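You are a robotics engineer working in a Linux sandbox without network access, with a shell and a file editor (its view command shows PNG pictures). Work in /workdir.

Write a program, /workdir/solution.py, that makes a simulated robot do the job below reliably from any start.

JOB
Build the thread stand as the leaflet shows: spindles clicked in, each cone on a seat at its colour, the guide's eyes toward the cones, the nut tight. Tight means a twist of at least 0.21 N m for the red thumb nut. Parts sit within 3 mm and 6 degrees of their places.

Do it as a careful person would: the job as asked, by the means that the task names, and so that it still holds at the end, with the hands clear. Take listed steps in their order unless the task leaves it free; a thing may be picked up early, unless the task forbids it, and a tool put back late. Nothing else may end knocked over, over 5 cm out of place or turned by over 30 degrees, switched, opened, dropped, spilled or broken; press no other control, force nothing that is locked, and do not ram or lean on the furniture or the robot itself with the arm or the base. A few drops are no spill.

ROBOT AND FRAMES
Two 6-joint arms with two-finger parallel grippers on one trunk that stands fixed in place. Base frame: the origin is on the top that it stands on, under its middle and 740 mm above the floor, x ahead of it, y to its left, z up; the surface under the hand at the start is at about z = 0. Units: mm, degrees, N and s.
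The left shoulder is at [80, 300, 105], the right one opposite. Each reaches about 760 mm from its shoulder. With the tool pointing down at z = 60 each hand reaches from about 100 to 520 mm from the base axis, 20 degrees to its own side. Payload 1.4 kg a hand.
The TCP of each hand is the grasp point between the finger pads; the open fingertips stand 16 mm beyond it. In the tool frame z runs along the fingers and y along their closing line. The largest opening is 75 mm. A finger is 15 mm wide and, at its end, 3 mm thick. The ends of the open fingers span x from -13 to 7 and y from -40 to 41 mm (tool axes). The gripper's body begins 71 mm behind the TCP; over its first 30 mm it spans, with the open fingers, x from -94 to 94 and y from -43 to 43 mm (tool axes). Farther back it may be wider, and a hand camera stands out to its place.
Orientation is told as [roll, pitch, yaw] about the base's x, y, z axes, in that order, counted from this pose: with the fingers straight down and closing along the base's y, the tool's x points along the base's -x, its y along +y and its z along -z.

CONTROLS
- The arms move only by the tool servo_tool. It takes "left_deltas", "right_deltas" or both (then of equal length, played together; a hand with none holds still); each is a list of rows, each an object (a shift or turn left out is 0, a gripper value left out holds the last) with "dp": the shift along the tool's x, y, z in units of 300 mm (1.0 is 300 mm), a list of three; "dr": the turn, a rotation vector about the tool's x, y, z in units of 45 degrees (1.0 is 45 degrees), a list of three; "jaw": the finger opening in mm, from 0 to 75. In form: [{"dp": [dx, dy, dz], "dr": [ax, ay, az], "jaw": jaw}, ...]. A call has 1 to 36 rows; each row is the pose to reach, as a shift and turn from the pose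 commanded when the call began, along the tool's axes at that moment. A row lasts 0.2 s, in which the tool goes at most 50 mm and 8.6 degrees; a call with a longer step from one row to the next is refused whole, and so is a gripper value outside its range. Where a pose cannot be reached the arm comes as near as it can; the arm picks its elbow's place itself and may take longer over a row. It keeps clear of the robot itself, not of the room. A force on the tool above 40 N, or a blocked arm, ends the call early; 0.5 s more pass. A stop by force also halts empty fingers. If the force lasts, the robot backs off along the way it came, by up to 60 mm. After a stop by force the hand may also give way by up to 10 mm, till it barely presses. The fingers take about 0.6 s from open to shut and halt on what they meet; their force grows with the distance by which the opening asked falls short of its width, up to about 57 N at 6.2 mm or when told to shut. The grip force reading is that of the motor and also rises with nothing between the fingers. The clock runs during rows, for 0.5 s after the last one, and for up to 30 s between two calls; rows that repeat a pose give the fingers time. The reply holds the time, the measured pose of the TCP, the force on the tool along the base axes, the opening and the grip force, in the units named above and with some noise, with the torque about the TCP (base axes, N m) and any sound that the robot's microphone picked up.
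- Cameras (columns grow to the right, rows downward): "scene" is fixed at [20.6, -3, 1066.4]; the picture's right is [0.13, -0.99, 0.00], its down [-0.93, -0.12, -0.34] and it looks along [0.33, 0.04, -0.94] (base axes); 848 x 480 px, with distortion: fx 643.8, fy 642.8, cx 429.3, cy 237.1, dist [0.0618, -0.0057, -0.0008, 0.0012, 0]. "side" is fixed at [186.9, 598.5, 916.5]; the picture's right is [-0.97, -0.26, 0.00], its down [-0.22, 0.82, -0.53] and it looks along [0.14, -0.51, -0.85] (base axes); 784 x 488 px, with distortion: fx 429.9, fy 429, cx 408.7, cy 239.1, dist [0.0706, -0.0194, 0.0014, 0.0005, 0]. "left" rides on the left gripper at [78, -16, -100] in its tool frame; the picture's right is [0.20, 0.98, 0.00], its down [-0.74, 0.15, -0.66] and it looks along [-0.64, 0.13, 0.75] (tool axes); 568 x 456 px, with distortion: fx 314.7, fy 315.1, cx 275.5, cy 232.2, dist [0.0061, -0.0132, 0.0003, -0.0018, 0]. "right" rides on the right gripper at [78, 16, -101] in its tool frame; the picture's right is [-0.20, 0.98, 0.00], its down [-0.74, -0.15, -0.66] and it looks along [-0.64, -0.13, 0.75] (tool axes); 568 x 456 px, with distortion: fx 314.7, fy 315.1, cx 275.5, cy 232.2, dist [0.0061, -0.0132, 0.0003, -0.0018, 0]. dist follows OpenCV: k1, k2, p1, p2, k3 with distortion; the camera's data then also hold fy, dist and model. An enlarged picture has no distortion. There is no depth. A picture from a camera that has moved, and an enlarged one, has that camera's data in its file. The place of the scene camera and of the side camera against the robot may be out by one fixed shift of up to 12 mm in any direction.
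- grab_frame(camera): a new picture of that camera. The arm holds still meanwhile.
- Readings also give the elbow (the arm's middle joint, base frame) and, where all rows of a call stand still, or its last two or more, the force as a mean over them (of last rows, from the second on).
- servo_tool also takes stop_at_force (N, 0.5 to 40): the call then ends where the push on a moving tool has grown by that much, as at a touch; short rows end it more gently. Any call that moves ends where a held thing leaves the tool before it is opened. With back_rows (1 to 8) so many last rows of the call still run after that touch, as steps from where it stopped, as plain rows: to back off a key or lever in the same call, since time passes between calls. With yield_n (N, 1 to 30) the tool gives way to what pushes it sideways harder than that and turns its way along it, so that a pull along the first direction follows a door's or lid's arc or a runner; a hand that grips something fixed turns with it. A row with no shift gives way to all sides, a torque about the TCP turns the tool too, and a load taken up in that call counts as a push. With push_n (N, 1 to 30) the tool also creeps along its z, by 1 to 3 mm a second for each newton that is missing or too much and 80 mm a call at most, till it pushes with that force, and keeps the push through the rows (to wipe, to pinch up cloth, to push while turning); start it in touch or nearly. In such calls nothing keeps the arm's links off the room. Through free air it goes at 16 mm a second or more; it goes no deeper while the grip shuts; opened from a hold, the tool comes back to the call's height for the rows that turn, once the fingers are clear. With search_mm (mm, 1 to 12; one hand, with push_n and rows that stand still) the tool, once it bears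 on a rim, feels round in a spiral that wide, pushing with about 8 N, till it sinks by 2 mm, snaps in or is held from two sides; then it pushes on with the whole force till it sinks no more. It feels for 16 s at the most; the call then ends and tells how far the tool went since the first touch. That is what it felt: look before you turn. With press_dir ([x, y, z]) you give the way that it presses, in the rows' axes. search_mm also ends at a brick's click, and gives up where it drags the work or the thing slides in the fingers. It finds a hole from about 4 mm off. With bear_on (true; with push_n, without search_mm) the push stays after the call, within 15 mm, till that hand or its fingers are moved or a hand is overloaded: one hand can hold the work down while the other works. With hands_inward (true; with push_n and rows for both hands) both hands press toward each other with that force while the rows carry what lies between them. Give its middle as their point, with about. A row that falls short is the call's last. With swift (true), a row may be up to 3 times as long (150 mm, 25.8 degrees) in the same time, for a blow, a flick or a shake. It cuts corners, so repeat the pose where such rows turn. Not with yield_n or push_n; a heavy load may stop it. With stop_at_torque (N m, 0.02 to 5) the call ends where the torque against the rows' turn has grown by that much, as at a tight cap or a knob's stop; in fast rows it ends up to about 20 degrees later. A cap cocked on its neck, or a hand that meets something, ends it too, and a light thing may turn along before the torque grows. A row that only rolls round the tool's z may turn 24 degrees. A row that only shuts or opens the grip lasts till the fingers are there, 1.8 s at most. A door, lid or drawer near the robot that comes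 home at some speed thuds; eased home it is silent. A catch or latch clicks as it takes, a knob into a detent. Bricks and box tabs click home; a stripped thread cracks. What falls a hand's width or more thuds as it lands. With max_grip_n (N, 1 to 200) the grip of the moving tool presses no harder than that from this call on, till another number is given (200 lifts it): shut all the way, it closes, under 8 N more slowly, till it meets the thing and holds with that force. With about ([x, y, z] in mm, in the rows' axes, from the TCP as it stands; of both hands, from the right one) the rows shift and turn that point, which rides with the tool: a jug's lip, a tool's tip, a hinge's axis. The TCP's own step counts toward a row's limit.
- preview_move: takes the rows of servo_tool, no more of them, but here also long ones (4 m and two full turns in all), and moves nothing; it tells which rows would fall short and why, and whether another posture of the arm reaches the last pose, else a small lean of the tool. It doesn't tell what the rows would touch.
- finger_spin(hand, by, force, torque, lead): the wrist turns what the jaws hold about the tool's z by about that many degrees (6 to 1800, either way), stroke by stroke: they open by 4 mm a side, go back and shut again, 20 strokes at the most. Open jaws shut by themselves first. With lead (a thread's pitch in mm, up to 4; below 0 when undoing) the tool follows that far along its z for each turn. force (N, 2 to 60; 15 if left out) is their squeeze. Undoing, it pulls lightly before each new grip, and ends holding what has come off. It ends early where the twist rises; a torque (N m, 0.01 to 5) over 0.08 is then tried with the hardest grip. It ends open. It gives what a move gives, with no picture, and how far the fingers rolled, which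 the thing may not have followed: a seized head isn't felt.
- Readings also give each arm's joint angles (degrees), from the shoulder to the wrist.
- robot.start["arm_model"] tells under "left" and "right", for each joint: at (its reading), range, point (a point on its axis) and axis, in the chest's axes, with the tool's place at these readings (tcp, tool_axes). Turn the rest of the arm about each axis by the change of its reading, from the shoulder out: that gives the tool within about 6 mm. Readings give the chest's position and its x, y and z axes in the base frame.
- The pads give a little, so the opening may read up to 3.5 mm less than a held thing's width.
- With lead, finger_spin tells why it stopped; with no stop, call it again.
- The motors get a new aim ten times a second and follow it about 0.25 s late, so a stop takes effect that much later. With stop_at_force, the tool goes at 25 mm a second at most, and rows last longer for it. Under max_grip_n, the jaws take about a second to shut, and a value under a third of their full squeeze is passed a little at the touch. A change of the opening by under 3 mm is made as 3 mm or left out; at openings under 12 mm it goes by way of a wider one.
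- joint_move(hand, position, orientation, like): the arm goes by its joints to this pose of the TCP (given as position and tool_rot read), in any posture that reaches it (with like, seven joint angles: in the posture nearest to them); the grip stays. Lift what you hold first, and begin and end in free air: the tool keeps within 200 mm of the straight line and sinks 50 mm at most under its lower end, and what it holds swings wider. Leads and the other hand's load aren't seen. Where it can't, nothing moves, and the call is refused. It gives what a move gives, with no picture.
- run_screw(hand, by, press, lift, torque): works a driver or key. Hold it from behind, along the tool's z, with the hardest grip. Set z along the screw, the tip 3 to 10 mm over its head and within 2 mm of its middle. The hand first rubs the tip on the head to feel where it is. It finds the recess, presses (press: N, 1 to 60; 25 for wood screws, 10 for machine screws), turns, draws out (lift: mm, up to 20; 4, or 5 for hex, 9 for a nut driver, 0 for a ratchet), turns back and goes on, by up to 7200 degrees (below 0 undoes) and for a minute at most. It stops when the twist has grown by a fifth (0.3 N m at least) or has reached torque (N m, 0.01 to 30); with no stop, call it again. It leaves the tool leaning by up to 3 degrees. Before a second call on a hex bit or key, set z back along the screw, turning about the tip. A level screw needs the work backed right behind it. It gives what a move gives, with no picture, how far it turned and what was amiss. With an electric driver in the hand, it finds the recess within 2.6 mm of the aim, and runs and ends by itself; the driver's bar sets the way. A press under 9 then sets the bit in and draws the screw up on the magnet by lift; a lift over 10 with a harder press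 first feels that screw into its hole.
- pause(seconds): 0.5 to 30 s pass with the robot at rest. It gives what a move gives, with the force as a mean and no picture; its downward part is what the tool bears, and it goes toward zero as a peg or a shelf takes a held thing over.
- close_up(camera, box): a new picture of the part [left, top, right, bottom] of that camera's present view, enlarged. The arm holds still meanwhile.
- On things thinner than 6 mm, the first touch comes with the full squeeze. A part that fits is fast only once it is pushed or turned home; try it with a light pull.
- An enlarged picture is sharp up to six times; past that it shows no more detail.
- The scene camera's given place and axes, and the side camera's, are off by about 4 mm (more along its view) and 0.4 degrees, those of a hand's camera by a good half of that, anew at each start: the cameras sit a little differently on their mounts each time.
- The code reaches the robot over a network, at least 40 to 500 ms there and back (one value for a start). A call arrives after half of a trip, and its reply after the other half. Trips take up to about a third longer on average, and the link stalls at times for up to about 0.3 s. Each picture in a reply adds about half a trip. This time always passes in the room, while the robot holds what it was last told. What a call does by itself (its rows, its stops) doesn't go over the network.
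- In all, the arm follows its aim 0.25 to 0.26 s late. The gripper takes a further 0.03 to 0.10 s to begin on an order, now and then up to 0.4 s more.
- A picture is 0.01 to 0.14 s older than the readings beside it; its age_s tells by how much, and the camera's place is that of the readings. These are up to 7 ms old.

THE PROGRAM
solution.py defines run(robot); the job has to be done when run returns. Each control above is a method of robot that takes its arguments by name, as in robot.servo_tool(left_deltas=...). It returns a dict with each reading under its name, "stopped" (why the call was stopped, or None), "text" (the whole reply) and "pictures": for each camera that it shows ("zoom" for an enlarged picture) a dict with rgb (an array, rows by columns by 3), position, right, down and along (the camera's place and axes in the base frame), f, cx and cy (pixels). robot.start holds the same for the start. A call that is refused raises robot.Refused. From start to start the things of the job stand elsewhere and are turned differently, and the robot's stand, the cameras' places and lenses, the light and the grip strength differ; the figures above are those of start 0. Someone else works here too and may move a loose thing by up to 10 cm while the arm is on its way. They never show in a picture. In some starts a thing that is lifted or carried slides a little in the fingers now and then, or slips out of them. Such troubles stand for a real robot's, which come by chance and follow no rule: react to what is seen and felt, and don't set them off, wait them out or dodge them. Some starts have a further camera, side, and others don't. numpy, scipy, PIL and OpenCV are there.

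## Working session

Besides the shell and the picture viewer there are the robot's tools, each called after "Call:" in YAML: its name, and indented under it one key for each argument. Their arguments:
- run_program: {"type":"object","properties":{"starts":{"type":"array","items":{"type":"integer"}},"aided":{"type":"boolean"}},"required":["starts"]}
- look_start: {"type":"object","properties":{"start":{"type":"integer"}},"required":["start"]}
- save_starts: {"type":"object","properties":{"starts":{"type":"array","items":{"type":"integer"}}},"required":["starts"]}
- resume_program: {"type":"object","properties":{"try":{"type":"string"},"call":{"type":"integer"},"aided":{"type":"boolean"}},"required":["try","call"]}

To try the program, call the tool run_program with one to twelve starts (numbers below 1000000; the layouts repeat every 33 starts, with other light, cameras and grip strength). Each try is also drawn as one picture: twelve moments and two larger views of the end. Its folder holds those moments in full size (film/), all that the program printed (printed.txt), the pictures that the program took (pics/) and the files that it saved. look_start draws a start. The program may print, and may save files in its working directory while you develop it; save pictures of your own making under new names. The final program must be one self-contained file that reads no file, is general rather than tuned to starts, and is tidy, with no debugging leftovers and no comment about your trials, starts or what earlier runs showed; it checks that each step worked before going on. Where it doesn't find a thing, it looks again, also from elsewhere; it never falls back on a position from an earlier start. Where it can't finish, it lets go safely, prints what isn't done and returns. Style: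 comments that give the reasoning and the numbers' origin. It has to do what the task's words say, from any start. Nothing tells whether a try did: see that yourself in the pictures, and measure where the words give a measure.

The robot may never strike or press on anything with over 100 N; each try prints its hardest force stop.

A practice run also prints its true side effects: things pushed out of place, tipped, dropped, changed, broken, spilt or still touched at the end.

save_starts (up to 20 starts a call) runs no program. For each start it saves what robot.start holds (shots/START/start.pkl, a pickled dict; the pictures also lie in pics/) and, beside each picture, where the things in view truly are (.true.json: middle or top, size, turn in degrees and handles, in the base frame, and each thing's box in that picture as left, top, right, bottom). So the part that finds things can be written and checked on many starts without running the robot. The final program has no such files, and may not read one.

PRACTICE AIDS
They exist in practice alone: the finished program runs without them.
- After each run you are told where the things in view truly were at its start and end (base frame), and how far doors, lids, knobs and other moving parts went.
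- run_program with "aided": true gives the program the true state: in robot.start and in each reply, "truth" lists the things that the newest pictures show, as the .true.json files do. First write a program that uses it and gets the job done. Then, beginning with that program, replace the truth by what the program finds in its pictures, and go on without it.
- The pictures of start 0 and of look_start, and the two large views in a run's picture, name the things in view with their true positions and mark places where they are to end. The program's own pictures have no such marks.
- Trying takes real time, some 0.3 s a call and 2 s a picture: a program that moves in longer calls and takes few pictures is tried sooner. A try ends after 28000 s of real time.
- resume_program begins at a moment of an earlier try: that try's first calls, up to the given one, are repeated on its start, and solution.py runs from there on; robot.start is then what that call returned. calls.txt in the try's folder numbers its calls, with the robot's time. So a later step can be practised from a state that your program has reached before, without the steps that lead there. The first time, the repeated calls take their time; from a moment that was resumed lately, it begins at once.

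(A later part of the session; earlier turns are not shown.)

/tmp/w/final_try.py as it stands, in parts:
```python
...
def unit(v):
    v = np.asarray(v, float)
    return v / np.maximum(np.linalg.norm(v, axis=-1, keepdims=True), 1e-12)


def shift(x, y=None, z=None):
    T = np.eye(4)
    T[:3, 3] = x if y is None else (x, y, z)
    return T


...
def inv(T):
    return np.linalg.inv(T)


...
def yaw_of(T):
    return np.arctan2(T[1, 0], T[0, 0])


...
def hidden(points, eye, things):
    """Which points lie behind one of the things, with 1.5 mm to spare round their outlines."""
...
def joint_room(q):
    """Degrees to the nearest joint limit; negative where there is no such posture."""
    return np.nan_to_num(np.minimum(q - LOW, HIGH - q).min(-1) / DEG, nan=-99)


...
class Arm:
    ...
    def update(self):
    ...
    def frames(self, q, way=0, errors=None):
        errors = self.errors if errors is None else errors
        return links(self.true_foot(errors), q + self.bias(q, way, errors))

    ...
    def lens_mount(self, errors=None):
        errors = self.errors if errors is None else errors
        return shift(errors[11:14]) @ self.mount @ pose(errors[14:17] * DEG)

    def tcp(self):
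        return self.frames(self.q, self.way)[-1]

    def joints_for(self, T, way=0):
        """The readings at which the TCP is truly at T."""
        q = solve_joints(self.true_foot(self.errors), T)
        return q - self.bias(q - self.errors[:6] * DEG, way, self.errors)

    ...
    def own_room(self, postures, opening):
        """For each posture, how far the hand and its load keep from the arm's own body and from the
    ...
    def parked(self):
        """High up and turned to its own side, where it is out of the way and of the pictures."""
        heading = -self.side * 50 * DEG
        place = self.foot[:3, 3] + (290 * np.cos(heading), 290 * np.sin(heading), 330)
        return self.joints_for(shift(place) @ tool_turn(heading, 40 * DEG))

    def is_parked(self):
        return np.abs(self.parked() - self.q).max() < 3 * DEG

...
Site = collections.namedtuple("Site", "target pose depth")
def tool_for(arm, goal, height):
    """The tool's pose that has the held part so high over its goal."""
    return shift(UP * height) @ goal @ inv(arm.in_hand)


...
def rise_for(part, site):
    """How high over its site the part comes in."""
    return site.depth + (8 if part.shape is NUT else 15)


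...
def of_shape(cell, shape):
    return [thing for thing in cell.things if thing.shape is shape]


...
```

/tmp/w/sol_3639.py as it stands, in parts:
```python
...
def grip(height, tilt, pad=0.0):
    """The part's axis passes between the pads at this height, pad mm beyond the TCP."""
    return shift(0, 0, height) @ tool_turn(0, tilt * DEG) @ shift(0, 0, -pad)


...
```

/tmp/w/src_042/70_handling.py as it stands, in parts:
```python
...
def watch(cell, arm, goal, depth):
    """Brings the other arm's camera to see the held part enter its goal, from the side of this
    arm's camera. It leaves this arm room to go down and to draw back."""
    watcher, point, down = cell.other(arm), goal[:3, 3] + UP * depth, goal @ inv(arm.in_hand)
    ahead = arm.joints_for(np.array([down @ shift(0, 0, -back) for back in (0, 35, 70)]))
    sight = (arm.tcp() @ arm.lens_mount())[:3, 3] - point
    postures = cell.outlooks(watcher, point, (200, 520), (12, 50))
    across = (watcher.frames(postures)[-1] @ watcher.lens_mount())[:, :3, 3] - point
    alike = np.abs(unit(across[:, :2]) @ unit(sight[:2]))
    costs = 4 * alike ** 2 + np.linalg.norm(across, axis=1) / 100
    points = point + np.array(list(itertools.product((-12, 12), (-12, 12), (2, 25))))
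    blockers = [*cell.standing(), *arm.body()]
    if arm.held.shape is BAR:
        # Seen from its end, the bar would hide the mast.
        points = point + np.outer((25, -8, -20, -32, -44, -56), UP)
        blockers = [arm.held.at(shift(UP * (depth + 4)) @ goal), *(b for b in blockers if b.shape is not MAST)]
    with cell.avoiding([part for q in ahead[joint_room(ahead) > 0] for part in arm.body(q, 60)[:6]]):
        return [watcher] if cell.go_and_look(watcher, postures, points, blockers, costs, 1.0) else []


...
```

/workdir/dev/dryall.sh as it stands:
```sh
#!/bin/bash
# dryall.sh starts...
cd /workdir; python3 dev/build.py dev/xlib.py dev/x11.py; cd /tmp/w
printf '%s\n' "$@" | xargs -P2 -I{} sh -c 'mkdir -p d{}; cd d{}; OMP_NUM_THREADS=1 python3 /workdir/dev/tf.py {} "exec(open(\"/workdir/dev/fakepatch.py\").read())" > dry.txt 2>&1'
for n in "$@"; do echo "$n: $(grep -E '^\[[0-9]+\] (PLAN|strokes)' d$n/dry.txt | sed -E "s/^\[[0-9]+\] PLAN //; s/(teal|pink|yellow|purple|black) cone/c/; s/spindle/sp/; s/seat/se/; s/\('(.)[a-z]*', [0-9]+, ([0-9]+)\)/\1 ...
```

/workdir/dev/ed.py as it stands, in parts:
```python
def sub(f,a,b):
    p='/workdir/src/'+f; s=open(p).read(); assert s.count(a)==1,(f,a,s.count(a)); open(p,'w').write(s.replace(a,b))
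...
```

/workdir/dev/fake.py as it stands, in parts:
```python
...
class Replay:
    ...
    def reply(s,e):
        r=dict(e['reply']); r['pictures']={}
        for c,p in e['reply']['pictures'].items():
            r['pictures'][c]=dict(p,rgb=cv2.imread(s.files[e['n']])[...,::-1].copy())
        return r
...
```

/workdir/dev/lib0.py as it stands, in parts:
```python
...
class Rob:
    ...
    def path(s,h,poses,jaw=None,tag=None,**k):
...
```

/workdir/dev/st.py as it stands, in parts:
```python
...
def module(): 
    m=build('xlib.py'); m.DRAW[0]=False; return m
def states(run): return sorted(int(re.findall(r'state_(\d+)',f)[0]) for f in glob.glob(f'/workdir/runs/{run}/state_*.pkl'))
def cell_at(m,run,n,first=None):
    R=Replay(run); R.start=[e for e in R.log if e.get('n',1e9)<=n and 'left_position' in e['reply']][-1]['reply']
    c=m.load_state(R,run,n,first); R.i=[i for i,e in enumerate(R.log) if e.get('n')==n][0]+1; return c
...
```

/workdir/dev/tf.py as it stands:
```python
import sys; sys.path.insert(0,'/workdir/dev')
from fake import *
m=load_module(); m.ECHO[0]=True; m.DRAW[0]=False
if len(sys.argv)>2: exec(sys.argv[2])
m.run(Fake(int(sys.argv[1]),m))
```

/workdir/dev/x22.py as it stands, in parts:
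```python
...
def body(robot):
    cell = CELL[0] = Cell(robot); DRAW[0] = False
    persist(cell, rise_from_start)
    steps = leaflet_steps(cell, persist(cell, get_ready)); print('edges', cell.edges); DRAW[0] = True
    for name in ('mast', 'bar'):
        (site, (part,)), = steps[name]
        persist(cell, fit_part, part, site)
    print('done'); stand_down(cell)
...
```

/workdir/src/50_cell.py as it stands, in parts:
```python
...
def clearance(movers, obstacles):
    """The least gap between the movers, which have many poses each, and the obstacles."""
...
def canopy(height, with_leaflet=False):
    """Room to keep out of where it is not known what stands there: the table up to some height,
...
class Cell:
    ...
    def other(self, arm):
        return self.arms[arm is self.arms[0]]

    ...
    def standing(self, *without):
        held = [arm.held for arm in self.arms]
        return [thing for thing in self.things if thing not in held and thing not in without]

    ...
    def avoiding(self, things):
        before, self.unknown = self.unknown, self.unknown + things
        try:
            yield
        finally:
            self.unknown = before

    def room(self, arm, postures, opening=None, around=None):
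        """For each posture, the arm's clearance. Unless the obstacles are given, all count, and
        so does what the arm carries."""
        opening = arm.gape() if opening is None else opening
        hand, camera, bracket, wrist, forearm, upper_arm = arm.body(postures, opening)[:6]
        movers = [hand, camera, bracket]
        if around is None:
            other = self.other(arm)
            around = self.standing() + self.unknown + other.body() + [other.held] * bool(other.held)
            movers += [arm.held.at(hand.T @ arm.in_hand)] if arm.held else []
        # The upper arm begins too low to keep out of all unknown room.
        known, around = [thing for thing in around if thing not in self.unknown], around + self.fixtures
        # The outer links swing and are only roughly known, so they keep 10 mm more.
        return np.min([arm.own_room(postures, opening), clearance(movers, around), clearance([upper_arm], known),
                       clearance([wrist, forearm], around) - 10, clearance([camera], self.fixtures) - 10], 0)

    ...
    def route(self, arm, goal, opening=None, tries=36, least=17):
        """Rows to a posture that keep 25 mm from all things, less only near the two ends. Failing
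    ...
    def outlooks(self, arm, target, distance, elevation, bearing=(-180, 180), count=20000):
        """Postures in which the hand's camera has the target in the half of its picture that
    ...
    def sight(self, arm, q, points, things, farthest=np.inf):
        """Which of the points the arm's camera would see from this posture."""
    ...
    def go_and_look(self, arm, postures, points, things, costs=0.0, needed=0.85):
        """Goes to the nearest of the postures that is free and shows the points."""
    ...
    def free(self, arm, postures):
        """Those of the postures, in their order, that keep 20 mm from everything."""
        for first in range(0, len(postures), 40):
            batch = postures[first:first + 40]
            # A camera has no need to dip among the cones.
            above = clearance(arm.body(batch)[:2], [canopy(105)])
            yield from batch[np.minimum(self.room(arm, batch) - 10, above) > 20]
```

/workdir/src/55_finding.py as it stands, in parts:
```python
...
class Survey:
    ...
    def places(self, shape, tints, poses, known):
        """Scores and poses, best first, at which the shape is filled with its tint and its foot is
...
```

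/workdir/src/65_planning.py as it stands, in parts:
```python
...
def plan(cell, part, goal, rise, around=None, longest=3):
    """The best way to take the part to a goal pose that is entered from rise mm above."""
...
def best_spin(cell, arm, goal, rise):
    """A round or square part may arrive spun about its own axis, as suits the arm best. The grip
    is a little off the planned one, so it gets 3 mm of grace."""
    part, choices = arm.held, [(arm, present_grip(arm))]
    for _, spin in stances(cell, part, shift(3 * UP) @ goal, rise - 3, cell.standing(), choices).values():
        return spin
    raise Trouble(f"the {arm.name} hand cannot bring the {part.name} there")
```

View /tmp/w/v.png

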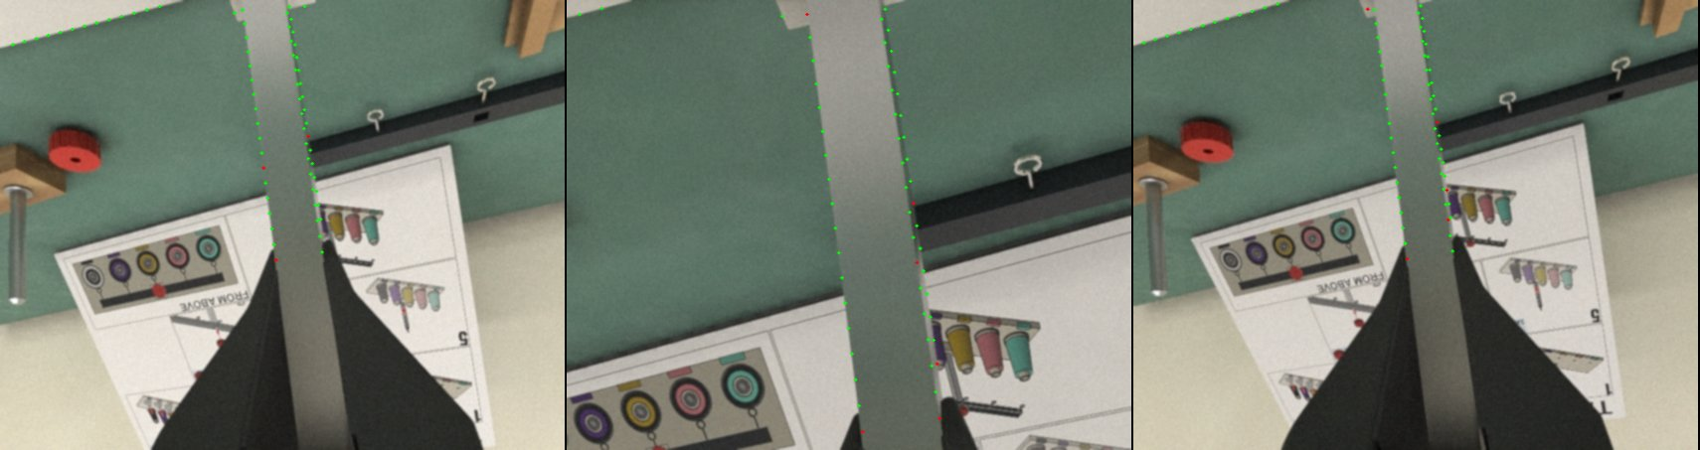

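```bash
cd /workdir; cat dev/st.py; sed -n 108,118p runs/046_start75/calls.txt | cut -c1-150; grep -c . runs/046_start75/calls.txt; ls runs/046_start75 | grep -v ov_ | head -20; sed -n 1,99p src/50_cell.py
```

```text
"""Offline access to the states and pictures of full runs."""
import sys; sys.path.insert(0,'/workdir/dev')
from off import *
import re
def module(): 
    m=build('xlib.py'); m.DRAW[0]=False; return m
def states(run): return sorted(int(re.findall(r'state_(\d+)',f)[0]) for f in glob.glob(f'/workdir/runs/{run}/state_*.pkl'))
def cell_at(m,run,n,first=None):
    R=Replay(run); R.start=[e for e in R.log if e.get('n',1e9)<=n and 'left_position' in e['reply']][-1]['reply']
    c=m.load_state(R,run,n,first); R.i=[i for i,e in enumerate(R.log) if e.get('n')==n][0]+1; return c
def views_of(m,run,only=None):
    st=pickle.load(open(f'/workdir/runs/{run}/state_{states(run)[0]}.pkl','rb'))
    return run_views(m,run,[a['errors'] for a in st['arms']],only)[1]
108 327.1 s servo_tool
109 328.6 s servo_tool
110 330.1 s servo_tool
111 332.5 s servo_tool
112 335.2 s servo_tool
113 340.4 s servo_tool
114 348.8 s close_up
115 351.0 s servo_tool
116 352.5 s servo_tool
117 353.9 s servo_tool
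118 355.2 s servo_tool
845
calls.txt
film
film.png
log.pkl
notes.txt
ov
pics
printed.txt
solution.py


# ----------------------------------------------------------------------------------------------
# The cell: both arms, the cameras and all that is known to stand on the table.
# ----------------------------------------------------------------------------------------------
FAR = 45.0  # clearances beyond this all count the same


def clearance(movers, obstacles):
    """The least gap between the movers, which have many poses each, and the obstacles."""
    points = np.concatenate([apply(m.T, m.shape.skin) for m in movers], -2).astype(np.float32)
    gaps = np.full(len(points), FAR)
    low, high = points.min(1), points.max(1)
    for thing in obstacles:
        corners = apply(thing.T, thing.shape.corners)
        lo, hi = corners.min(0) - FAR, corners.max(0) + FAR
        rows = np.flatnonzero(((high > lo) & (low < hi)).all(1))
        row, column = np.nonzero(((points[rows] > lo) & (points[rows] < hi)).all(2))
        if len(row):
            np.minimum.at(gaps, rows[row], thing.shape.gap(apply(inv(thing.T), points[rows[row], column])))
    return gaps


def canopy(height, with_leaflet=False):
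    """Room to keep out of where it is not known what stands there: the table up to some height,
    and the strip beyond the arms' reach in which a leaflet may lean."""
    solids = [box((130, 900), (-900, 900), (0, height))]
    if with_leaflet:
        solids.append(Solid([(x, y, z) for y in (-900, 900) for x, z in ((510, 0), (670, 280), (900, 280), (900, 0))]))
    return Thing("canopy", Shape(solids), np.eye(4))


class Cell:
    def __init__(self, robot):
        self.robot, self.reply = robot, robot.start
        self.random = np.random.default_rng(0)
        self.arms = [Arm(self, "left"), Arm(self, "right")]
        self.fixed = {name: picture for name, picture in robot.start["pictures"].items()
                      if name not in ("left", "right")}
        self.places = {name: camera_pose(picture) for name, picture in self.fixed.items()}
        self.lenses = {name: Lens(picture) for name, picture in robot.start["pictures"].items()}
        self.things, self.tables, self.clicks = [], {}, 0
        self.edges = None  # where the table ends, to the right and to the left
        # The table, sunk a little as fingertips have to work right on it, and the scene camera's pole.
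        self.fixtures = [Thing("table", Shape([box((-500, 1500), (-1500, 1500), (-100, -10))]), np.eye(4)),
                         Thing("pole", Shape([drum((65, 0), (65, 70)), drum((40, 0), (40, 1000))]), np.eye(4))]
        self.unknown = [canopy(205, True)]
        self.whim = 0.0  # chance in the plans' costs, so that a new attempt differs from one that failed

    def call(self, name, **arguments):
        try:
            reply = getattr(self.robot, name)(**arguments)
        except self.robot.Refused as refusal:
            raise Trouble(f"{name} was refused: {refusal}")
        self.clicks += any(sound in reply["text"].partition("heard")[2] for sound in ("snap", "click"))
        if "left_position" in reply:
            self.reply = reply
            for arm in self.arms:
                arm.update()
        return reply

    def other(self, arm):
        return self.arms[arm is self.arms[0]]

    # Pictures.
    def view(self, eye, about=None, width=None):
        """A picture by an arm or a fixed camera; enlarged if a point and a width (mm) are given."""
        name = eye.name if isinstance(eye, Arm) else eye
        T = eye.tcp() @ eye.lens_mount() if isinstance(eye, Arm) else self.places[name]
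        lens = self.lenses[name]
        if about is None:
            picture = self.call("grab_frame", camera=name)["pictures"][name]
        else:
            local = apply(inv(T), about)
            # Six times is the most that an enlarged picture resolves.
            half = np.clip(width / 2 * lens.focal[0] / max(local[2], 30), lens.size[1] / 12, lens.size[1] / 2)
            half = half * lens.size / lens.size[1]
            middle = np.clip(lens.project(local), half, lens.size - half)
            frame = [int(round(v)) for v in (*(middle - half), *(middle + half))]
            picture = self.call("close_up", camera=name, box=frame)["pictures"]["zoom"]
        return View(picture, Thing(name, None, T), self.blockers(eye))

    def blockers(self, eye):
        return [part for arm in self.arms for part in arm.body()
                if not (arm is eye and part.name in ("camera", "bracket"))] + self.fixtures[1:] * (eye != "scene")

    # Keeping clear.
    def standing(self, *without):
        held = [arm.held for arm in self.arms]
        return [thing for thing in self.things if thing not in held and thing not in without]

    @contextlib.contextmanager
    def avoiding(self, things):
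        before, self.unknown = self.unknown, self.unknown + things
        try:
            yield
        finally:
            self.unknown = before
```

```bash
cd /workdir; ls runs/046_start75/ov | head; ls runs/*/state_*.pkl | sed 's/.*runs.//' | awk -F/ '{print $1}' | uniq -c | tail -30; grep -n "def load_state" -A32 dev/*.py | head -60; cat dev/x22.py
```

```text
     19 036_start79
     19 036_start88
     19 037_start100
     11 037_start101
     19 037_start102
     19 037_start48
     19 037_start51
     19 037_start52
     19 037_start53
     19 037_start56
     19 038_start134
     19 038_start58
     19 038_start59
     19 038_start60
     19 038_start61
     19 038_start62
      4 038_start63
     19 038_start64
     19 038_start65
     19 041_start69
     19 041_start72
     19 041_start76
     19 041_start81
     19 041_start93
     19 041_start94
     19 041_start96
     19 041_start98
      1 046_start113
      2 046_start45
      2 046_start76
dev/xlib.py:23:def load_state(robot, run, n, first=None):
dev/xlib.py-24-    st = pickle.load(open(f'/workdir/runs/{run}/state_{n}.pkl', 'rb')); first = pickle.load(open(f'/workdir/runs/{first or run}/log.pkl', 'rb'))['start']
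dev/xlib.py-25-    now = robot.start; robot.start = first; cell = CELL[0] = Cell(robot); cell.reply = now; cell.unknown = []; robot.n = n
dev/xlib.py-26-    cell.things = [Thing(n, shape_named(n), T) for n, T, _ in st['things']]; cell.tables = st['tables']; cell.edges = st.get('edges') or tuple(np.add([t[1][1, 3] for t in st['things'] if t[0] == 'rack'][0], (-390, 1005)).clip(-720, 712)); cell.colours = st['colours']
dev/xlib.py-27-    for t, (_, _, s) in zip(cell.things, st['things']): t.site = s and Site(cell.things[s[0]], *s[1:])
dev/xlib.py-28-    for a, s in zip(cell.arms, st['arms']):
dev/xlib.py-29-        a.q = solve_joints(a.foot, a.read_pose()); h = s.pop('held'); a.__dict__.update(s); a.held = None if h is None else cell.things[h]
dev/xlib.py-30-    return cell
dev/xlib.py-31-def named(cell, n): return [t for t in cell.things if t.name == n]
_outset = outset
def outset(cell, part, around):
    if part.shape is BAR and part in cell.standing() and not part.haunts:
        return stances(cell, part, part.T, 30, around, itertools.product(cell.arms, [g for g in OUTER_GRIPS if abs(g.pose[0, 3]) > 90]), True)
    return _outset(cell, part, around)
_take_up = take_up
def take_up(cell, part, moves):
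    if part.shape is BAR: print('bar', [(v.arm.name[0], v.grip.width, round(v.grip.pose[0, 3])) for v in moves])
    return _take_up(cell, part, moves)
def body(robot):
    cell = CELL[0] = Cell(robot); DRAW[0] = False
    persist(cell, rise_from_start)
    steps = leaflet_steps(cell, persist(cell, get_ready)); print('edges', cell.edges); DRAW[0] = True
    for name in ('mast', 'bar'):
        (site, (part,)), = steps[name]
        persist(cell, fit_part, part, site)
    print('done'); stand_down(cell)
def run(robot): dev_run(robot, body)
```

```bash
cd /workdir; python3 - <<'E'
import glob,re,collections
from PIL import Image
for run in sorted(glob.glob('runs/03[4678]_*')+glob.glob('runs/04[16]_*')):
    try: L=open(run+'/notes.txt').read().splitlines()
    except: continue
    out=collections.defaultdict(list)
    for l in L:
        m=re.match(r'\[\d+\] work <(mast|bar|nut|spindle) .*> <.* sup [\d.]+/(\d+)>.*(ov_\d+.jpg)',l)
        if m:
            try: s=Image.open(run+'/'+m[3]).size
            except: continue
            out[m[1]].append(1 if s[0]<800 else 2)
    print(run[5:], {k:(v.count(1),v.count(2)) for k,v in out.items() if v.count(1)}, len(out['mast']))
E
```

```text
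034_start113 {} 2
034_start45 {} 2
034_start50 {} 2
034_start54 {} 2
034_start55 {} 0
034_start75 {} 4
036_start66 {} 2
036_start68 {} 2
036_start70 {} 2
036_start77 {} 2
036_start79 {'bar': (5, 0), 'nut': (2, 0)} 2
036_start88 {} 4
037_start100 {'spindle': (2, 8)} 2
037_start101 {} 0
037_start102 {'bar': (4, 0)} 4
037_start48 {} 2
037_start51 {} 2
037_start52 {} 4
037_start53 {} 2
037_start56 {} 2
038_start134 {} 6
038_start58 {} 4
038_start59 {} 2
038_start60 {'spindle': (2, 9)} 2
038_start61 {} 2
038_start62 {'spindle': (4, 8)} 2
038_start63 {} 0
038_start64 {} 2
038_start65 {'spindle': (2, 8), 'bar': (4, 0)} 2
041_start69 {'bar': (6, 0)} 2
041_start72 {} 2
041_start76 {'spindle': (6, 4), 'mast': (4, 0)} 4
041_start81 {} 2
041_start93 {'spindle': (2, 9)} 2
041_start94 {} 2
041_start96 {'spindle': (2, 8)} 6
041_start98 {'spindle': (2, 8), 'bar': (5, 0)} 2
046_start113 {} 2
046_start45 {} 2
046_start75 {'mast': (78, 0)} 78
046_start76 {'mast': (25, 0)} 25
```

```bash
cd /workdir; grep -nE "STATE|PLAN mast|PLAN bar" runs/041_start76/notes.txt | tail -7 | cut -c1-150; grep -n "places\[" src/*.py; sed -n 1,224p src/45_armclass.py
```

```text
344:[520] STATE pink cone clock 1140
361:[545] STATE teal cone clock 1189
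362:[545] PLAN mast 0.76 [('right', 14, 30)]
386:[609] STATE mast clock 1282
387:[609] PLAN bar 5.56 [('left', 20, 25)]
407:[653] STATE bar clock 1352
419:[681] STATE nut clock 1408
src/40_arm.py:46:    centres = [(places[j] + places[j + 1]) / 2 for j in (1, 2, 3)] + [0.7 * places[5] + 0.3 * places[6]]
src/50_cell.py:69:        T = eye.tcp() @ eye.lens_mount() if isinstance(eye, Arm) else self.places[name]
src/50_cell.py:166:            ends = [gaps[k] - 3 + 0.2 * np.linalg.norm(places - places[k], axis=1) for k in (0, -1)]
src/90_job.py:107:                     key=lambda option: -np.linalg.norm((cell.things[0].T @ places[option[0]][0].pose)[:2, 3]))
src/90_job.py:113:            site = places[k][0]
src/90_job.py:153:        persist(cell, fit_part, part, places[k][0])


def eased(distance):
    """Shares of a way that is so many full rows long, with a soft start and end."""
    n = int(np.ceil(1.5 * distance)) + 1
    t = np.arange(1, n + 1) / n
    return t * t * (3 - 2 * t)


class Arm:
    """One arm: its readings (q), its command (aim), and the model that tells where it truly is."""

    def __init__(self, cell, name):
        self.cell, self.name = cell, name
        self.side = 1 if name == "right" else -1
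        self.foot = shift(*cell.reply["arm_model"][name]["point"][0][:2], 0)
        self.errors = ERRORS[:, 0].copy()
        self.q = self.aim = solve_joints(self.foot, self.read_pose())
        self.astray = False  # whether the robot's command may differ from the aim
        self.mount = inv(self.read_pose()) @ camera_pose(cell.reply["pictures"][name])
        self.way = np.zeros(6)  # on which side of its play each joint lies, -1 to 1
        self.held = self.in_hand = self.hold = None  # the part, its pose in the tool's frame, the opening

    def reading(self, what):
        return np.array(self.cell.reply[f"{self.name}_{what}"])

    def gape(self):
        return float(self.reading("gripper_width"))

    def read_pose(self):
        turned = Rotation.from_euler("xyz", self.reading("tool_rot"), degrees=True)
        return pose(turned.as_rotvec(), self.reading("position")) @ TOOL_DOWN

    def update(self):
        # The pose is the finer reading, but with the elbow near straight it leaves the joints in
        # doubt. So both count, each by its scatter: 0.05 degrees and 0.1 mm.
        q = (self.reading("joint angles")[[0, 1, 3, 4, 5, 6]] - (0, 0, 0, 0, 90, 0)) * DEG
        q[[0, 4, 5]] *= self.side
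        frames, weights = links(self.foot, q), np.repeat([1, 0.05 * DEG / 0.1], 3)
        J = jacobian(frames, frames[-1][:3, 3]) * weights[:, None]
        q += np.linalg.solve(J.T @ J + np.eye(6), J.T @ (twist_between(frames[-1], self.read_pose()) * weights))
        self.way = np.clip(self.way + (q - self.q) / (0.15 * DEG), -1, 1)
        self.q = q
        if self.held:
            self.held.T = self.tcp() @ self.in_hand

    # The model.
    def true_foot(self, errors):
        return self.foot @ pose((*errors[9:11] * DEG, 0), errors[6:9])

    def bias(self, q, way, errors):
        return (errors[:6] + errors[17:23] * gravity(links(self.foot, q)) + errors[23:] * way) * DEG

    def frames(self, q, way=0, errors=None):
        errors = self.errors if errors is None else errors
        return links(self.true_foot(errors), q + self.bias(q, way, errors))

    def real_shift(self):
        """The real foot does not move: the joints make up most of what the model has as its shift."""
        return shift(-0.6 * self.errors[6:9])

    def true_angles(self, q):
        """The angles that the joints' stops feel."""
        return solve_joints(self.real_shift() @ self.foot, links(self.foot, q)[-1]) + self.errors[:6] * DEG

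    def slack(self, q):
        """Degrees to the nearest limit, be it of the readings or a stop 2 degrees beyond it."""
        return np.minimum(joint_room(q), joint_room(self.true_angles(q)) + 2)

    def lens_mount(self, errors=None):
        errors = self.errors if errors is None else errors
        return shift(errors[11:14]) @ self.mount @ pose(errors[14:17] * DEG)

    def tcp(self):
        return self.frames(self.q, self.way)[-1]

    def joints_for(self, T, way=0):
        """The readings at which the TCP is truly at T."""
        q = solve_joints(self.true_foot(self.errors), T)
        return q - self.bias(q - self.errors[:6] * DEG, way, self.errors)

    def body(self, q=None, opening=None):
        """The hand and the links as things, at present or for many postures. With the arm near
        straight, a small shift of the foot moves the elbow a lot."""
        frames = self.frames(self.q, self.way) if q is None else self.frames(q)
        opening = self.gape() if opening is None else opening
        foot = self.real_shift() @ self.true_foot(self.errors)
        real = np.array(links(foot, solve_joints(foot, frames[-1])))
        real = np.where(np.isnan(real), frames, real)
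        return [Thing("hand", hand_shape(2 * round(opening / 2)), frames[-1]),
                Thing("camera", CAMERA_CASE, frames[-1] @ self.lens_mount()),
                Thing("bracket", BRACKET, frames[-1]),
                *(Thing("link", LINKS[j], real[j]) for j in (3, 2, 1, 0)),
                Thing("foot", KEEP_OUT[0], self.foot)]

    def own_room(self, postures, opening):
        """For each posture, how far the hand and its load keep from the arm's own body and from the
        parked other arm, both truly and by the readings, which the robot goes by. The hand's shape
        is 4 mm on the safe side, which only the other arm needs."""
        parts = [(hand_shape(2 * round(opening / 2)), KEYED[0]), (CAMERA_CASE, self.mount)]
        parts += [(self.held.shape, self.in_hand)] if self.held else []
        other, gaps = self.cell.other(self), []
        for tools in (self.frames(postures)[-1], links(self.foot, postures)[-1]):
            near = (np.linalg.norm(tools[:, :2, 3] - other.foot[:2, 3], axis=1) < 400).any()
            for arm, q, grace in [(self, postures, 4)] + [(other, other.parked(), 0)] * int(near):
                for link, shape in zip([arm.foot, *links(arm.foot, q)], KEEP_OUT):
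                    gaps.append(grace + clearance([Thing("part", part, inv(link) @ tools @ T) for part, T in parts],
                                                  [Thing("link", shape, KEYED[0])]))
        return np.min(gaps, 0)

    def parked(self):
        """High up and turned to its own side, where it is out of the way and of the pictures."""
        heading = -self.side * 50 * DEG
        place = self.foot[:3, 3] + (290 * np.cos(heading), 290 * np.sin(heading), 330)
        return self.joints_for(shift(place) @ tool_turn(heading, 40 * DEG))

    def is_parked(self):
        return np.abs(self.parked() - self.q).max() < 3 * DEG

    # Motion.
    def send(self, aims, jaw=None, **options):
        """Commands these postures, one to a row. A call's rows count from its first pose, so
        20 rows of 8 degrees keep their turn under half a circle."""
        path = np.vstack([self.aim, aims])
        poses = links(self.foot, path)[-1]
        steps = np.linalg.norm(twist_between(poses[:-1], poses[1:]).reshape(-1, 2, 3), axis=2)
        parts = (steps / (8.3 * DEG, 48)).max(1).astype(int) + 1
        aims = [aim for a, b, n in zip(path, path[1:], parts) for aim in np.linspace(a, b, n + 1)[1:]]
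        for first in range(0, len(aims), 20):
            batch = np.array(aims[first:first + 20])
            rows = [{"dp": (T[:3, 3] / 300).tolist(),
                     "dr": (Rotation.from_matrix(T[:3, :3]).as_rotvec() / (45 * DEG)).tolist(),
                     **({} if jaw is None else {"jaw": float(jaw)})}
                    for T in inv(links(self.foot, self.aim)[-1]) @ links(self.foot, batch)[-1]]
            reply = self.cell.call("servo_tool", **{self.name + "_deltas": rows}, **options)
            self.aim = batch[-1]
            stopped = reply["stopped"] or "out of reach" * ("out of reach" in reply["text"])
            if stopped:
                self.aim, self.astray = self.q, True
            if self.astray:
                self.take_up_command()
            # A part that has only swung round between the pads still keeps them apart.
            if self.held and jaw is None and self.gape() < self.hold - 4:
                part, self.held = self.held, None
                raise Lost(part, "has slipped out of the fingers")
            if stopped:
                raise Stopped(f"the {self.name} arm stopped: {stopped}")

    def take_up_command(self):
        """Rows count from the command, which a stop leaves unknown. joint_move sets it anew; where
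        that is refused, as close to the other arm, it has to wait till after the next move."""
        q, T = self.q, links(self.foot, self.q)[-1]
        turned = Rotation.from_matrix((T @ TOOL_DOWN)[:3, :3]).as_euler("xyz", degrees=True)
        with contextlib.suppress(Trouble):
            self.cell.call("joint_move", hand=self.name, position=T[:3, 3].tolist(), orientation=turned.tolist())
            self.aim, self.astray = q, False

    def lead(self, lead, step):
        """How far the command must lead for a step. A joint that goes on keeps its lag; one that
        turns back gets a little less than its usual friction, as falling short is easier to mend."""
        onward = np.maximum(lead * np.sign(step), 0.75 * FRICTION)
        return np.sign(step) * np.where(np.abs(step) > 0.7 * DEG, FRICTION, np.minimum(onward, 2.5 * FRICTION))

    def follow(self, postures, jaw=None, wait=0, **options):
        """Goes through the postures, after some rows' wait for the fingers. Each joint's command
        leads by what its friction takes."""
        lead, resting, aims = self.aim - self.q, self.q, [self.aim] * wait
        for q in postures:
            moving = np.abs(q - resting) > 0.05 * DEG
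            lead = np.where(moving, self.lead(lead, q - resting), lead)
            resting = np.where(moving, q, resting)
            aims.append(np.clip(resting + lead, LOW, HIGH))
        self.send(aims + aims[-1:], jaw, **options)

    def line_to(self, T, pace=25.0):
        """Postures along the straight line to T, up to pace mm apart."""
        start = self.tcp()
        twist = twist_between(start, T)
        rows = max(np.linalg.norm(twist[3:]) / pace, np.linalg.norm(twist[:3]) / (6 * DEG))
        poses = np.array([nudged(start, twist * share) for share in eased(rows)])
        plain = self.joints_for(poses)
        if self.slack(plain).min() < 0.5:
            raise Trouble(f"the {self.name} arm cannot reach along that line")
        steps = np.diff(np.vstack([self.joints_for(start), plain]), axis=0)
        ways = itertools.accumulate(steps, lambda way, step: np.clip(way + step / (0.08 * DEG), -1, 1),
                                    initial=self.way)
        return self.joints_for(poses, np.array(list(ways))[1:])

    def glide(self, T, pace=25.0, jaw=None):
        self.follow(self.line_to(T, pace), jaw)

    def settle(self, T, within=0.5, point=(0, 0, 0)):
        """Brings a point on the hand (tool frame) to within so many mm of its place at T, seen
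        from above. The big joints stick and slip by some mm, so the wrist does the last part,
        in those directions in which it has a lever of 100 mm."""
        for step in range(9):
            here = apply(self.tcp(), point)
            miss = apply(T, point) - here
            lever = jacobian(self.frames(self.q), here)[3:5, 3:5]
            change = np.linalg.pinv(lever, 100 / np.linalg.norm(lever, 2)) @ miss[:2]
            rest = np.linalg.norm(miss[:2] - lever @ change)
            if np.linalg.norm(miss) > 3 or (miss[2] < -1.5 and step < 2) or rest > max(within, 0.8):
                self.glide(T)
            elif np.linalg.norm(lever @ change) > within:
                self.follow([self.q + np.r_[0, 0, 0, change, 0]])
            else:
                break

    def bear(self, T, point, force, torque=(0, 0, 0)):
        """The command at which the hand, held at T, presses on a point with this force (N) and
        torque (N m). Simply aiming deeper would push sideways as well."""
        q = self.joints_for(T)
        J = jacobian(self.frames(q), point)
        return q + (np.dot(torque, J[:3]) + np.dot(force, J[3:]) / 1000) / STIFFNESS

    def ramp(self, aims, step=1.0):
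        """Moves the command through these postures, by some degrees a row, and rests."""
        rows = [self.aim]
        for aim in aims:
            rows += list(np.linspace(rows[-1], aim, int(np.abs(aim - rows[-1]).max() / (step * DEG)) + 2)[1:])
        self.send(rows[1:] + rows[-1:] * 2)

    def jaws(self, opening, rows=4, **options):
        self.send([self.aim] * rows, opening, **options)
```

```bash
mkdir -p /tmp/w/q; cd /tmp/w/q; cat > w1.py <<'E'
import sys,time; sys.path.insert(0,'/workdir/dev')
from st import *
m=module(); np=m.np
run,n=sys.argv[1],int(sys.argv[2])
c=cell_at(m,run,n)
mast,=m.of_shape(c,m.MAST); base=c.things[0]
site=m.Site(base,m.shift(*m.SOCKET,6.5),m.SOCKET_TOP-6.5); goal=base.T@site.pose
for a in c.arms: a.q=a.aim=a.parked()
p=m.plan(c,mast,goal,m.rise_for(mast,site)); mv=p.moves[-1]; arm=mv.arm
arm.held,arm.in_hand,arm.hold=mast,m.inv(mv.grip.pose),14; c.reply[arm.name+'_gripper_width']=14
goal=goal@m.best_spin(c,arm,goal,m.rise_for(mast,site))
arm.q=arm.aim=arm.joints_for(m.tool_for(arm,goal,m.rise_for(mast,site))); mast.T=arm.tcp()@arm.in_hand
print(arm.name,goal[:3,3].round(),m.yaw_of(base.T)/m.DEG,(arm.q/m.DEG).round(), base.T[:3,3].round())
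w=c.other(arm); point=goal[:3,3]+m.UP*site.depth; down=goal@m.inv(arm.in_hand)
ahead=arm.joints_for(np.array([down@m.shift(0,0,-b) for b in (0,35,70)]))
points=point+np.array(list(m.itertools.product((-12,12),(-12,12),(2,25))))
blockers=[*c.standing(),*arm.body()]
for dist,el in (((200,520),(12,50)),((200,700),(12,70))):
  t=time.time()
  P=c.outlooks(w,point,dist,el)
  with c.avoiding([part for q in ahead[m.joint_room(ahead)>0] for part in arm.body(q,60)[:6]]):
    F=np.array(list(c.free(w,P[:1500])))
    S=np.array([c.sight(w,q,points,blockers) for q in F[:400]])
    print(len(P),len(F),np.histogram(S.mean(1),[0,.05,.3,.6,.99,1.01])[0],time.time()-t)
    good=F[:400][S.mean(1)>.3]
    if len(good): print([c.route(w,q,tries=6) is not None for q in good[:8]])
for name in c.fixed:
    print(name,(~m.hidden(points,c.places[name][:3,3],[*blockers,*w.body()])).mean())
E
python3 w1.py 041_start76 545; grep -n "STATE" /workdir/runs/034_start75/notes.txt | tail -5
```

```text
right [243. 140.   7.] 4.0896130554467796 [ 64.  32.  52.  68. -16. -29.] [245. 100.   0.]
377:[519] STATE pink cone clock 1254
392:[540] STATE teal cone clock 1301
416:[604] STATE mast clock 1416
497:[717] STATE bar clock 1668
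509:[745] STATE nut clock 1740Traceback (most recent call last):
  File "/tmp/w/q/w1.py", line 24, in <module>
    print(len(P),len(F),np.histogram(S.mean(1),[0,.05,.3,.6,.99,1.01])[0],time.time()-t)
                                     ~~~~~~^^^
    rcount = _count_reduce_items(arr, axis, keepdims=keepdims, where=where)
    items *= arr.shape[mu.normalize_axis_index(ax, arr.ndim)]
                       ~~~~~~~~~~~~~~~~~~~~~~~^^^^^^^^^^^^^^
numpy.exceptions.AxisError: axis 1 is out of bounds for array of dimension 1
```

```bash
cd /tmp/w/q; python3 - <<'E'
s=open('w1.py').read()
s=s.replace("    F=np.array(list(c.free(w,P[:1500])))\n","""    B=P[:600]; hand,camera,bracket,wrist,fore,upper=w.body(B)[:6]; around=c.standing()+c.unknown+arm.body()+[mast]; known=[t for t in around if t not in c.unknown]
    comp=dict(own=w.own_room(B,75),mov=m.clearance([hand,camera,bracket],around+c.fixtures),upper=m.clearance([upper],known),links=m.clearance([wrist,fore],around+c.fixtures)-10,cam=m.clearance([camera],c.fixtures)-10,above=m.clearance([hand,camera],[m.canopy(105)])+10)
    print({k:(round(float((v>30).mean()),2),round(float(v.max()))) for k,v in comp.items()})
    F=np.array(list(c.free(w,P[:1500])))
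    if not len(F): continue
""")
open('w1.py','w').write(s)
E
python3 w1.py 041_start76 545; python3 w1.py 034_start75 540
```

```text
right [243. 140.   7.] 4.0896130554467796 [ 64.  32.  52.  68. -16. -29.] [245. 100.   0.]
{'own': (0.75, 45), 'mov': (0.08, 45), 'upper': (1.0, 45), 'links': (0.29, 35), 'cam': (0.87, 35), 'above': (0.14, 55)}
{'own': (0.89, 45), 'mov': (0.1, 45), 'upper': (1.0, 45), 'links': (0.31, 35), 'cam': (0.94, 35), 'above': (0.28, 55)}
205 2 [0 0 0 0 2] 3.4123380184173584
[True, True]
scene 0.5
side 0.0
right [ 405. -167.    7.] -97.82631771633032 [ 27.   0. 101.  49.  23.  25.] [ 365. -161.    0.]
{'own': (0.96, 45), 'mov': (0.24, 45), 'upper': (1.0, 45), 'links': (0.51, 35), 'cam': (0.94, 35), 'above': (0.38, 55)}
2317 220 [38 40 38 54 50] 9.638785600662231
[True, True, True, True, True, True, True, True]
{'own': (0.97, 45), 'mov': (0.26, 45), 'upper': (1.0, 45), 'links': (0.52, 35), 'cam': (0.96, 35), 'above': (0.49, 55)}
1277 216 [32 17 35 52 80] 10.77642011642456
[True, True, True, True, True, True, True, True]
scene 0.0
side 1.0
```

```bash
cd /tmp/w/q; ls /workdir/runs/034_start75/state_* | head -30 | xargs -n1 basename | tr '\n' ' '; cat > w2.py <<'E'
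import sys,time; sys.path.insert(0,'/workdir/dev')
from st import *
m=module(); np=m.np
c=cell_at(m,'034_start75',states('034_start75')[0])
R=Replay('046_start75'); rep=[e for e in R.log if e.get('n',1e9)<=113 and 'left_position' in e['reply']][-1]['reply']
c.reply=rep
for a in c.arms: a.update(); a.aim=a.q; print(a.name,(a.q/m.DEG).round(),a.is_parked())
mast,=m.of_shape(c,m.MAST); base=c.things[0]
site=m.Site(base,m.shift(*m.SOCKET,6.5),m.SOCKET_TOP-6.5); goal=base.T@site.pose
arm=c.arms[1]; T=m.shift(m.UP*m.rise_for(mast,site))@goal
arm.held,arm.in_hand,arm.hold=mast,m.inv(arm.tcp())@T,14; mast.T=T
w=c.other(arm); point=goal[:3,3]+m.UP*site.depth; down=goal@m.inv(arm.in_hand)
ahead=arm.joints_for(np.array([down@m.shift(0,0,-b) for b in (0,35,70)]))
points=point+np.array(list(m.itertools.product((-12,12),(-12,12),(2,25))))
blockers=[*c.standing(),*arm.body()]
for dist,el in (((200,520),(12,50)),((400,800),(12,70))):
  t=time.time()
  P=c.outlooks(w,point,dist,el)
  sight=(arm.tcp()@arm.lens_mount())[:3,3]-point
  across=(w.frames(P)[-1]@w.lens_mount())[:,:3,3]-point
  costs=4*np.abs(m.unit(across[:,:2])@m.unit(sight[:2]))**2+np.linalg.norm(across,axis=1)/100+np.linalg.norm((P-w.q)*(1,1,1,.7,.7,.5),axis=1)
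  with c.avoiding([part for q in ahead[m.joint_room(ahead)>0] for part in arm.body(q,60)[:6]]):
    F=np.array(list(m.itertools.islice(c.free(w,P[np.argsort(costs)]),120)))
    print(len(P),len(F))
    if not len(F): continue
    S=np.array([c.sight(w,q,points,blockers) for q in F[:400]])
    print(len(P),len(F),np.histogram(S.mean(1),[0,.05,.3,.6,.99,1.01])[0],time.time()-t)
    good=F[:400][S.mean(1)>.3]
    if len(good): print([c.route(w,q,tries=6) is not None for q in good[:8]])
E
python3 w2.py; grep -n "^def align" -A28 /workdir/src/30_vision.py
```

```text
state_126.pkl state_154.pkl state_258.pkl state_285.pkl state_323.pkl state_343.pkl state_363.pkl state_386.pkl state_406.pkl state_429.pkl state_451.pkl state_473.pkl state_493.pkl state_519.pkl state_540.pkl state_604.pkl state_717.pkl state_745.pkl state_92.pkl left [49. -6. 66. 80. -3. -2.] True
right [ 28.   1. 101.  50.  23.  25.] False
2315 0
364 2
364 2 [0 0 0 0 2] 0.903301477432251
[True, True]
184:def align(views, things, point, reach, others):
185-    """Finds each thing in each picture by itself, then shifts things and cameras to agree."""
186-    free = [t for t in (*things, *(view.camera for view in views)) if t.cov is not None]
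187-    H, g = block_diag(*(inv(t.cov[3:, 3:]) for t in free)), np.zeros(3 * len(free))
188-    for view, thing in itertools.product(views, things):
189-        trial, across = thing.at(thing.T), across_sight(view, point)
190-        rest = [t for t in (*things, *others) if t is not thing]
191-        normals = view.outline(thing, rest)[2]
192-        if len(normals) > 25 and sweep([view], trial, KEYED, reach, 0.7, rest, across) > 0.4:
193-            # A sweep is good to half a mm, but edges tell nothing of a shift along them.
194-            weight = 2 * normals.T @ normals / len(normals) / 0.5 ** 2
195-            J = np.hstack([across * ((t is thing) - (t is view.camera)) for t in free])
196-            H += J.T @ weight @ J
197-            g += J.T @ weight @ across @ (trial.T - thing.T)[:3, 3]
198-    for t, step in zip(free, np.linalg.solve(H, g).reshape(-1, 3)):
199-        t.T = shift(step) @ t.T
200-
201-
202-def fit(views, things, reach=2.5, others=(), priors=None):
203-    """Moves the things and cameras that have a covariance till the edges agree.
204-
205-    reach is how far off (mm) they may be at first. priors gives the poses that the covariances
206-    refer to, where these differ from the present ones. Each thing is told how many of its samples
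207-    are showing, how many of these are seen on an edge, and that share, its support. All that may
208-    move get a posterior."""
209-    free = [t for t in dict.fromkeys([*things, *(v.camera for v in views)]) if t.cov is not None]
210-    slot = {t: slice(6 * i, 6 * i + 6) for i, t in enumerate(free)}
211-    prior = {t: (priors or {}).get(t, t.T) for t in free}
212-    size = 6 * len(free) + len(views)
```

```bash
cd /tmp/w/q; python3 - <<'E'
s=open('w2.py').read()
s=s.replace("    F=np.array(list(m.itertools","""    B=P[:600]; hand,camera,bracket,wrist,fore,upper=w.body(B)[:6]; around=c.standing()+c.unknown+arm.body()+[mast]; known=[t for t in around if t not in c.unknown]
    comp=dict(own=w.own_room(B,75),mov=m.clearance([hand,camera,bracket],around+c.fixtures),upper=m.clearance([upper],known),links=m.clearance([wrist,fore],around+c.fixtures)-10,cam=m.clearance([camera],c.fixtures)-10,above=m.clearance([hand,camera],[m.canopy(105)])+10)
    print({k:(round(float((v>30).mean()),2),round(float(v.max()))) for k,v in comp.items()})
    print([(t.name,t.T[:3,3].round(),round(float((m.clearance([hand,camera,bracket],[t])>30).mean()),2)) for t in around if (m.clearance([hand,camera,bracket],[t])>30).mean()<.8])
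    F=np.array(list(m.itertools""")
open('w2.py','w').write(s)
E
python3 w2.py
```

```text
left [49. -6. 66. 80. -3. -2.] True
right [ 28.   1. 101.  50.  23.  25.] False
{'own': (0.96, 45), 'mov': (0.19, 45), 'upper': (0.0, 29), 'links': (0.42, 35), 'cam': (0.94, 35), 'above': (0.37, 55)}
[('hand', array([ 399., -167.,  110.]), 0.62), ('camera', array([ 282., -135.,  141.]), 0.65), ('bracket', array([ 399., -167.,  110.]), 0.64), ('link', array([ 294., -175.,  330.]), 0.65), ('link', array([  73., -290.,  370.]), 0.73), ('hand', array([ 377., -164.,  138.]), 0.61), ('camera', array([ 260., -132.,  168.]), 0.62), ('bracket', array([ 377., -164.,  138.]), 0.64), ('link', array([ 274., -173.,  358.]), 0.68), ('link', array([  56., -299.,  369.]), 0.76), ('hand', array([ 356., -161.,  165.]), 0.58), ('camera', array([ 239., -129.,  195.]), 0.63), ('bracket', array([ 356., -161.,  165.]), 0.64), ('link', array([ 254., -170.,  386.]), 0.75), ('hand', array([ 399., -167.,  159.]), 0.72), ('camera', array([ 282., -135.,  189.]), 0.63), ('bracket', array([ 399., -167.,  159.]), 0.66), ('link', array([ 294., -175.,  378.]), 0.8)]
2315 0
{'own': (0.99, 45), 'mov': (0.62, 45), 'upper': (0.01, 36), 'links': (0.76, 35), 'cam': (0.86, 35), 'above': (0.87, 55)}
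[]
364 2
364 2 [0 0 0 0 2] 3.448247194290161
[True, True]
```

```bash
cd /workdir; cp -r src /tmp/w/src_046; python3 - <<'E'
exec(open('dev/ed.py').read())
sub('70_handling.py','''    sight = (arm.tcp() @ arm.lens_mount())[:3, 3] - point
    postures = cell.outlooks(watcher, point, (200, 520), (12, 50))
    across = (watcher.frames(postures)[-1] @ watcher.lens_mount())[:, :3, 3] - point
    alike = np.abs(unit(across[:, :2]) @ unit(sight[:2]))
    costs = 4 * alike ** 2 + np.linalg.norm(across, axis=1) / 100
''','''    sight = (arm.tcp() @ arm.lens_mount())[:3, 3] - point
''')
sub('70_handling.py','''        return [watcher] if cell.go_and_look(watcher, postures, points, blockers, costs, 1.0) else []
''','''        # Where there is no room close by, an enlarged picture from 700 mm still resolves 0.4 mm.
        for distance, elevation, count in (((200, 520), (12, 50), 20000), ((300, 700), (12, 70), 60000)):
            postures = cell.outlooks(watcher, point, distance, elevation, count=count)
            across = (watcher.frames(postures)[-1] @ watcher.lens_mount())[:, :3, 3] - point
            alike = np.abs(unit(across[:, :2]) @ unit(sight[:2]))
            costs = 4 * alike ** 2 + np.linalg.norm(across, axis=1) / 100
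            if cell.go_and_look(watcher, postures, points, blockers, costs, 1.0):
                return [watcher]
    return []
''')
sub('50_cell.py','''        # The outer links swing and are only roughly known, so they keep 10 mm more.
        return np.min([arm.own_room(postures, opening), clearance(movers, around), clearance([upper_arm], known),
''','''        # Nor can it get away from what stands by its foot, so its room beyond 12 mm counts double.
        low = clearance([upper_arm], known)
        # The outer links swing and are only roughly known, so they keep 10 mm more.
        return np.min([arm.own_room(postures, opening), clearance(movers, around), np.maximum(low, 2 * low - 12),
''')
E
cd /tmp/w/q; python3 - <<'E'
s=open('w2.py').read()
s=s.replace("    print({k:","    print(np.percentile(comp['upper'],[10,50,90]),[t.name for t in known if m.clearance([upper],[t]).max()<35])\n    print({k:").replace("    print([(t.name","    0 and print([(t.name")
open('w2.py','w').write(s)
E
python3 w2.py
```

```text
left [49. -6. 66. 80. -3. -2.] True
right [ 28.   1. 101.  50.  23.  25.] False
[ 7.32 17.63 26.1 ] ['teal cone']
{'own': (0.96, 45), 'mov': (0.19, 45), 'upper': (0.0, 29), 'links': (0.42, 35), 'cam': (0.94, 35), 'above': (0.37, 55)}
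2315 120
2315 120 [  0   0   2   5 113] 8.269161701202393
[False, True, False, True, True, True, True, False]
[ 5.17 15.59 26.6 ] []
{'own': (0.99, 45), 'mov': (0.62, 45), 'upper': (0.01, 36), 'links': (0.76, 35), 'cam': (0.86, 35), 'above': (0.87, 55)}
364 83
364 83 [ 0  0  1  2 80] 1.8169963359832764
[True, True, False, False, True, False, False, False]
```

```bash
cd /workdir; time bash dev/dryall.sh 76 69 2>&1 | cut -c1-900; python3 dev/final.py; md5sum solution.py
```

```text
76:  FileNotFoundError: [Errno 2] No such file or directory: '/workdir/shots/76/start.pkl' 
69:  FileNotFoundError: [Errno 2] No such file or directory: '/workdir/shots/69/start.pkl' 
unused local places {'score'}
undefined set()
2756 lines
e49ebf7f79ad8b5fb89b11461ecd3b03  solution.py
real	0m1.000s
user	0m1.161s
sys	0m0.134s
```

```bash
cd /workdir; ls shots | tr '\n' ' '; time bash dev/dryall.sh 10 27 2>&1 | cut -c1-900; python3 dev/final.py; md5sum solution.py
```

```text
0 1 10 11 12 13 14 15 16 17 18 19 2 20 21 22 23 24 25 26 27 28 29 3 30 31 32 33 34 35 36 37 39 4 6 7 8 9 10: sp 1.0 r20|sp 0.9 r20|sp 0.8 r10|sp 0.6 r10|sp 5.8 r60|se 2.1 l20|se 2.2 r20|se 2.2 l20|se 1.7 r10|relay se 13.5 4.2 'right' 240. -90.|se 1.7 l10|c 0.0 l25|c 0.0 l25|c 0.2 l25|c 0.0 l25|c 0.3 l25|mast 0.7 r30|bar 3.5 l25|nut 2.1 l26|strokes l 270.0 360.0|turn bar 6 np.float64(1.4), np.float64(1.9), np.float64(2.1)| fitted 18 calls 733 clock 1135 real 122 cpu 113 
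27: stage nut inf 2.0 150. -60.|sp 1.6 r30|sp 0.6 r10|sp 0.9 r20|sp 0.5 r10|sp 5.1 r60|se 1.7 l10|se 1.7 r10|se 2.1 r20|se 1.7 r10|se 2.4 r20|c 1.3 l15|c 0.3 l35|c 0.0 l25|c 0.0 l25|c 0.0 r25|mast 1.0 r30|relay bar 10.9 5.9 'left' 360. 420.|bar 3.0 l41|nut 1.7 l32|strokes l 360.0 450.0|turn bar 6 np.float64(2.0), np.float64(2.0), np.float64(2.3)| fitted 18 calls 700 clock 1104 real 145 cpu 138 
unused local places {'score'}
undefined set()
2756 lines
e49ebf7f79ad8b5fb89b11461ecd3b03  solution.py
real	2m26.484s
user	4m7.228s
sys	0m4.765s
```

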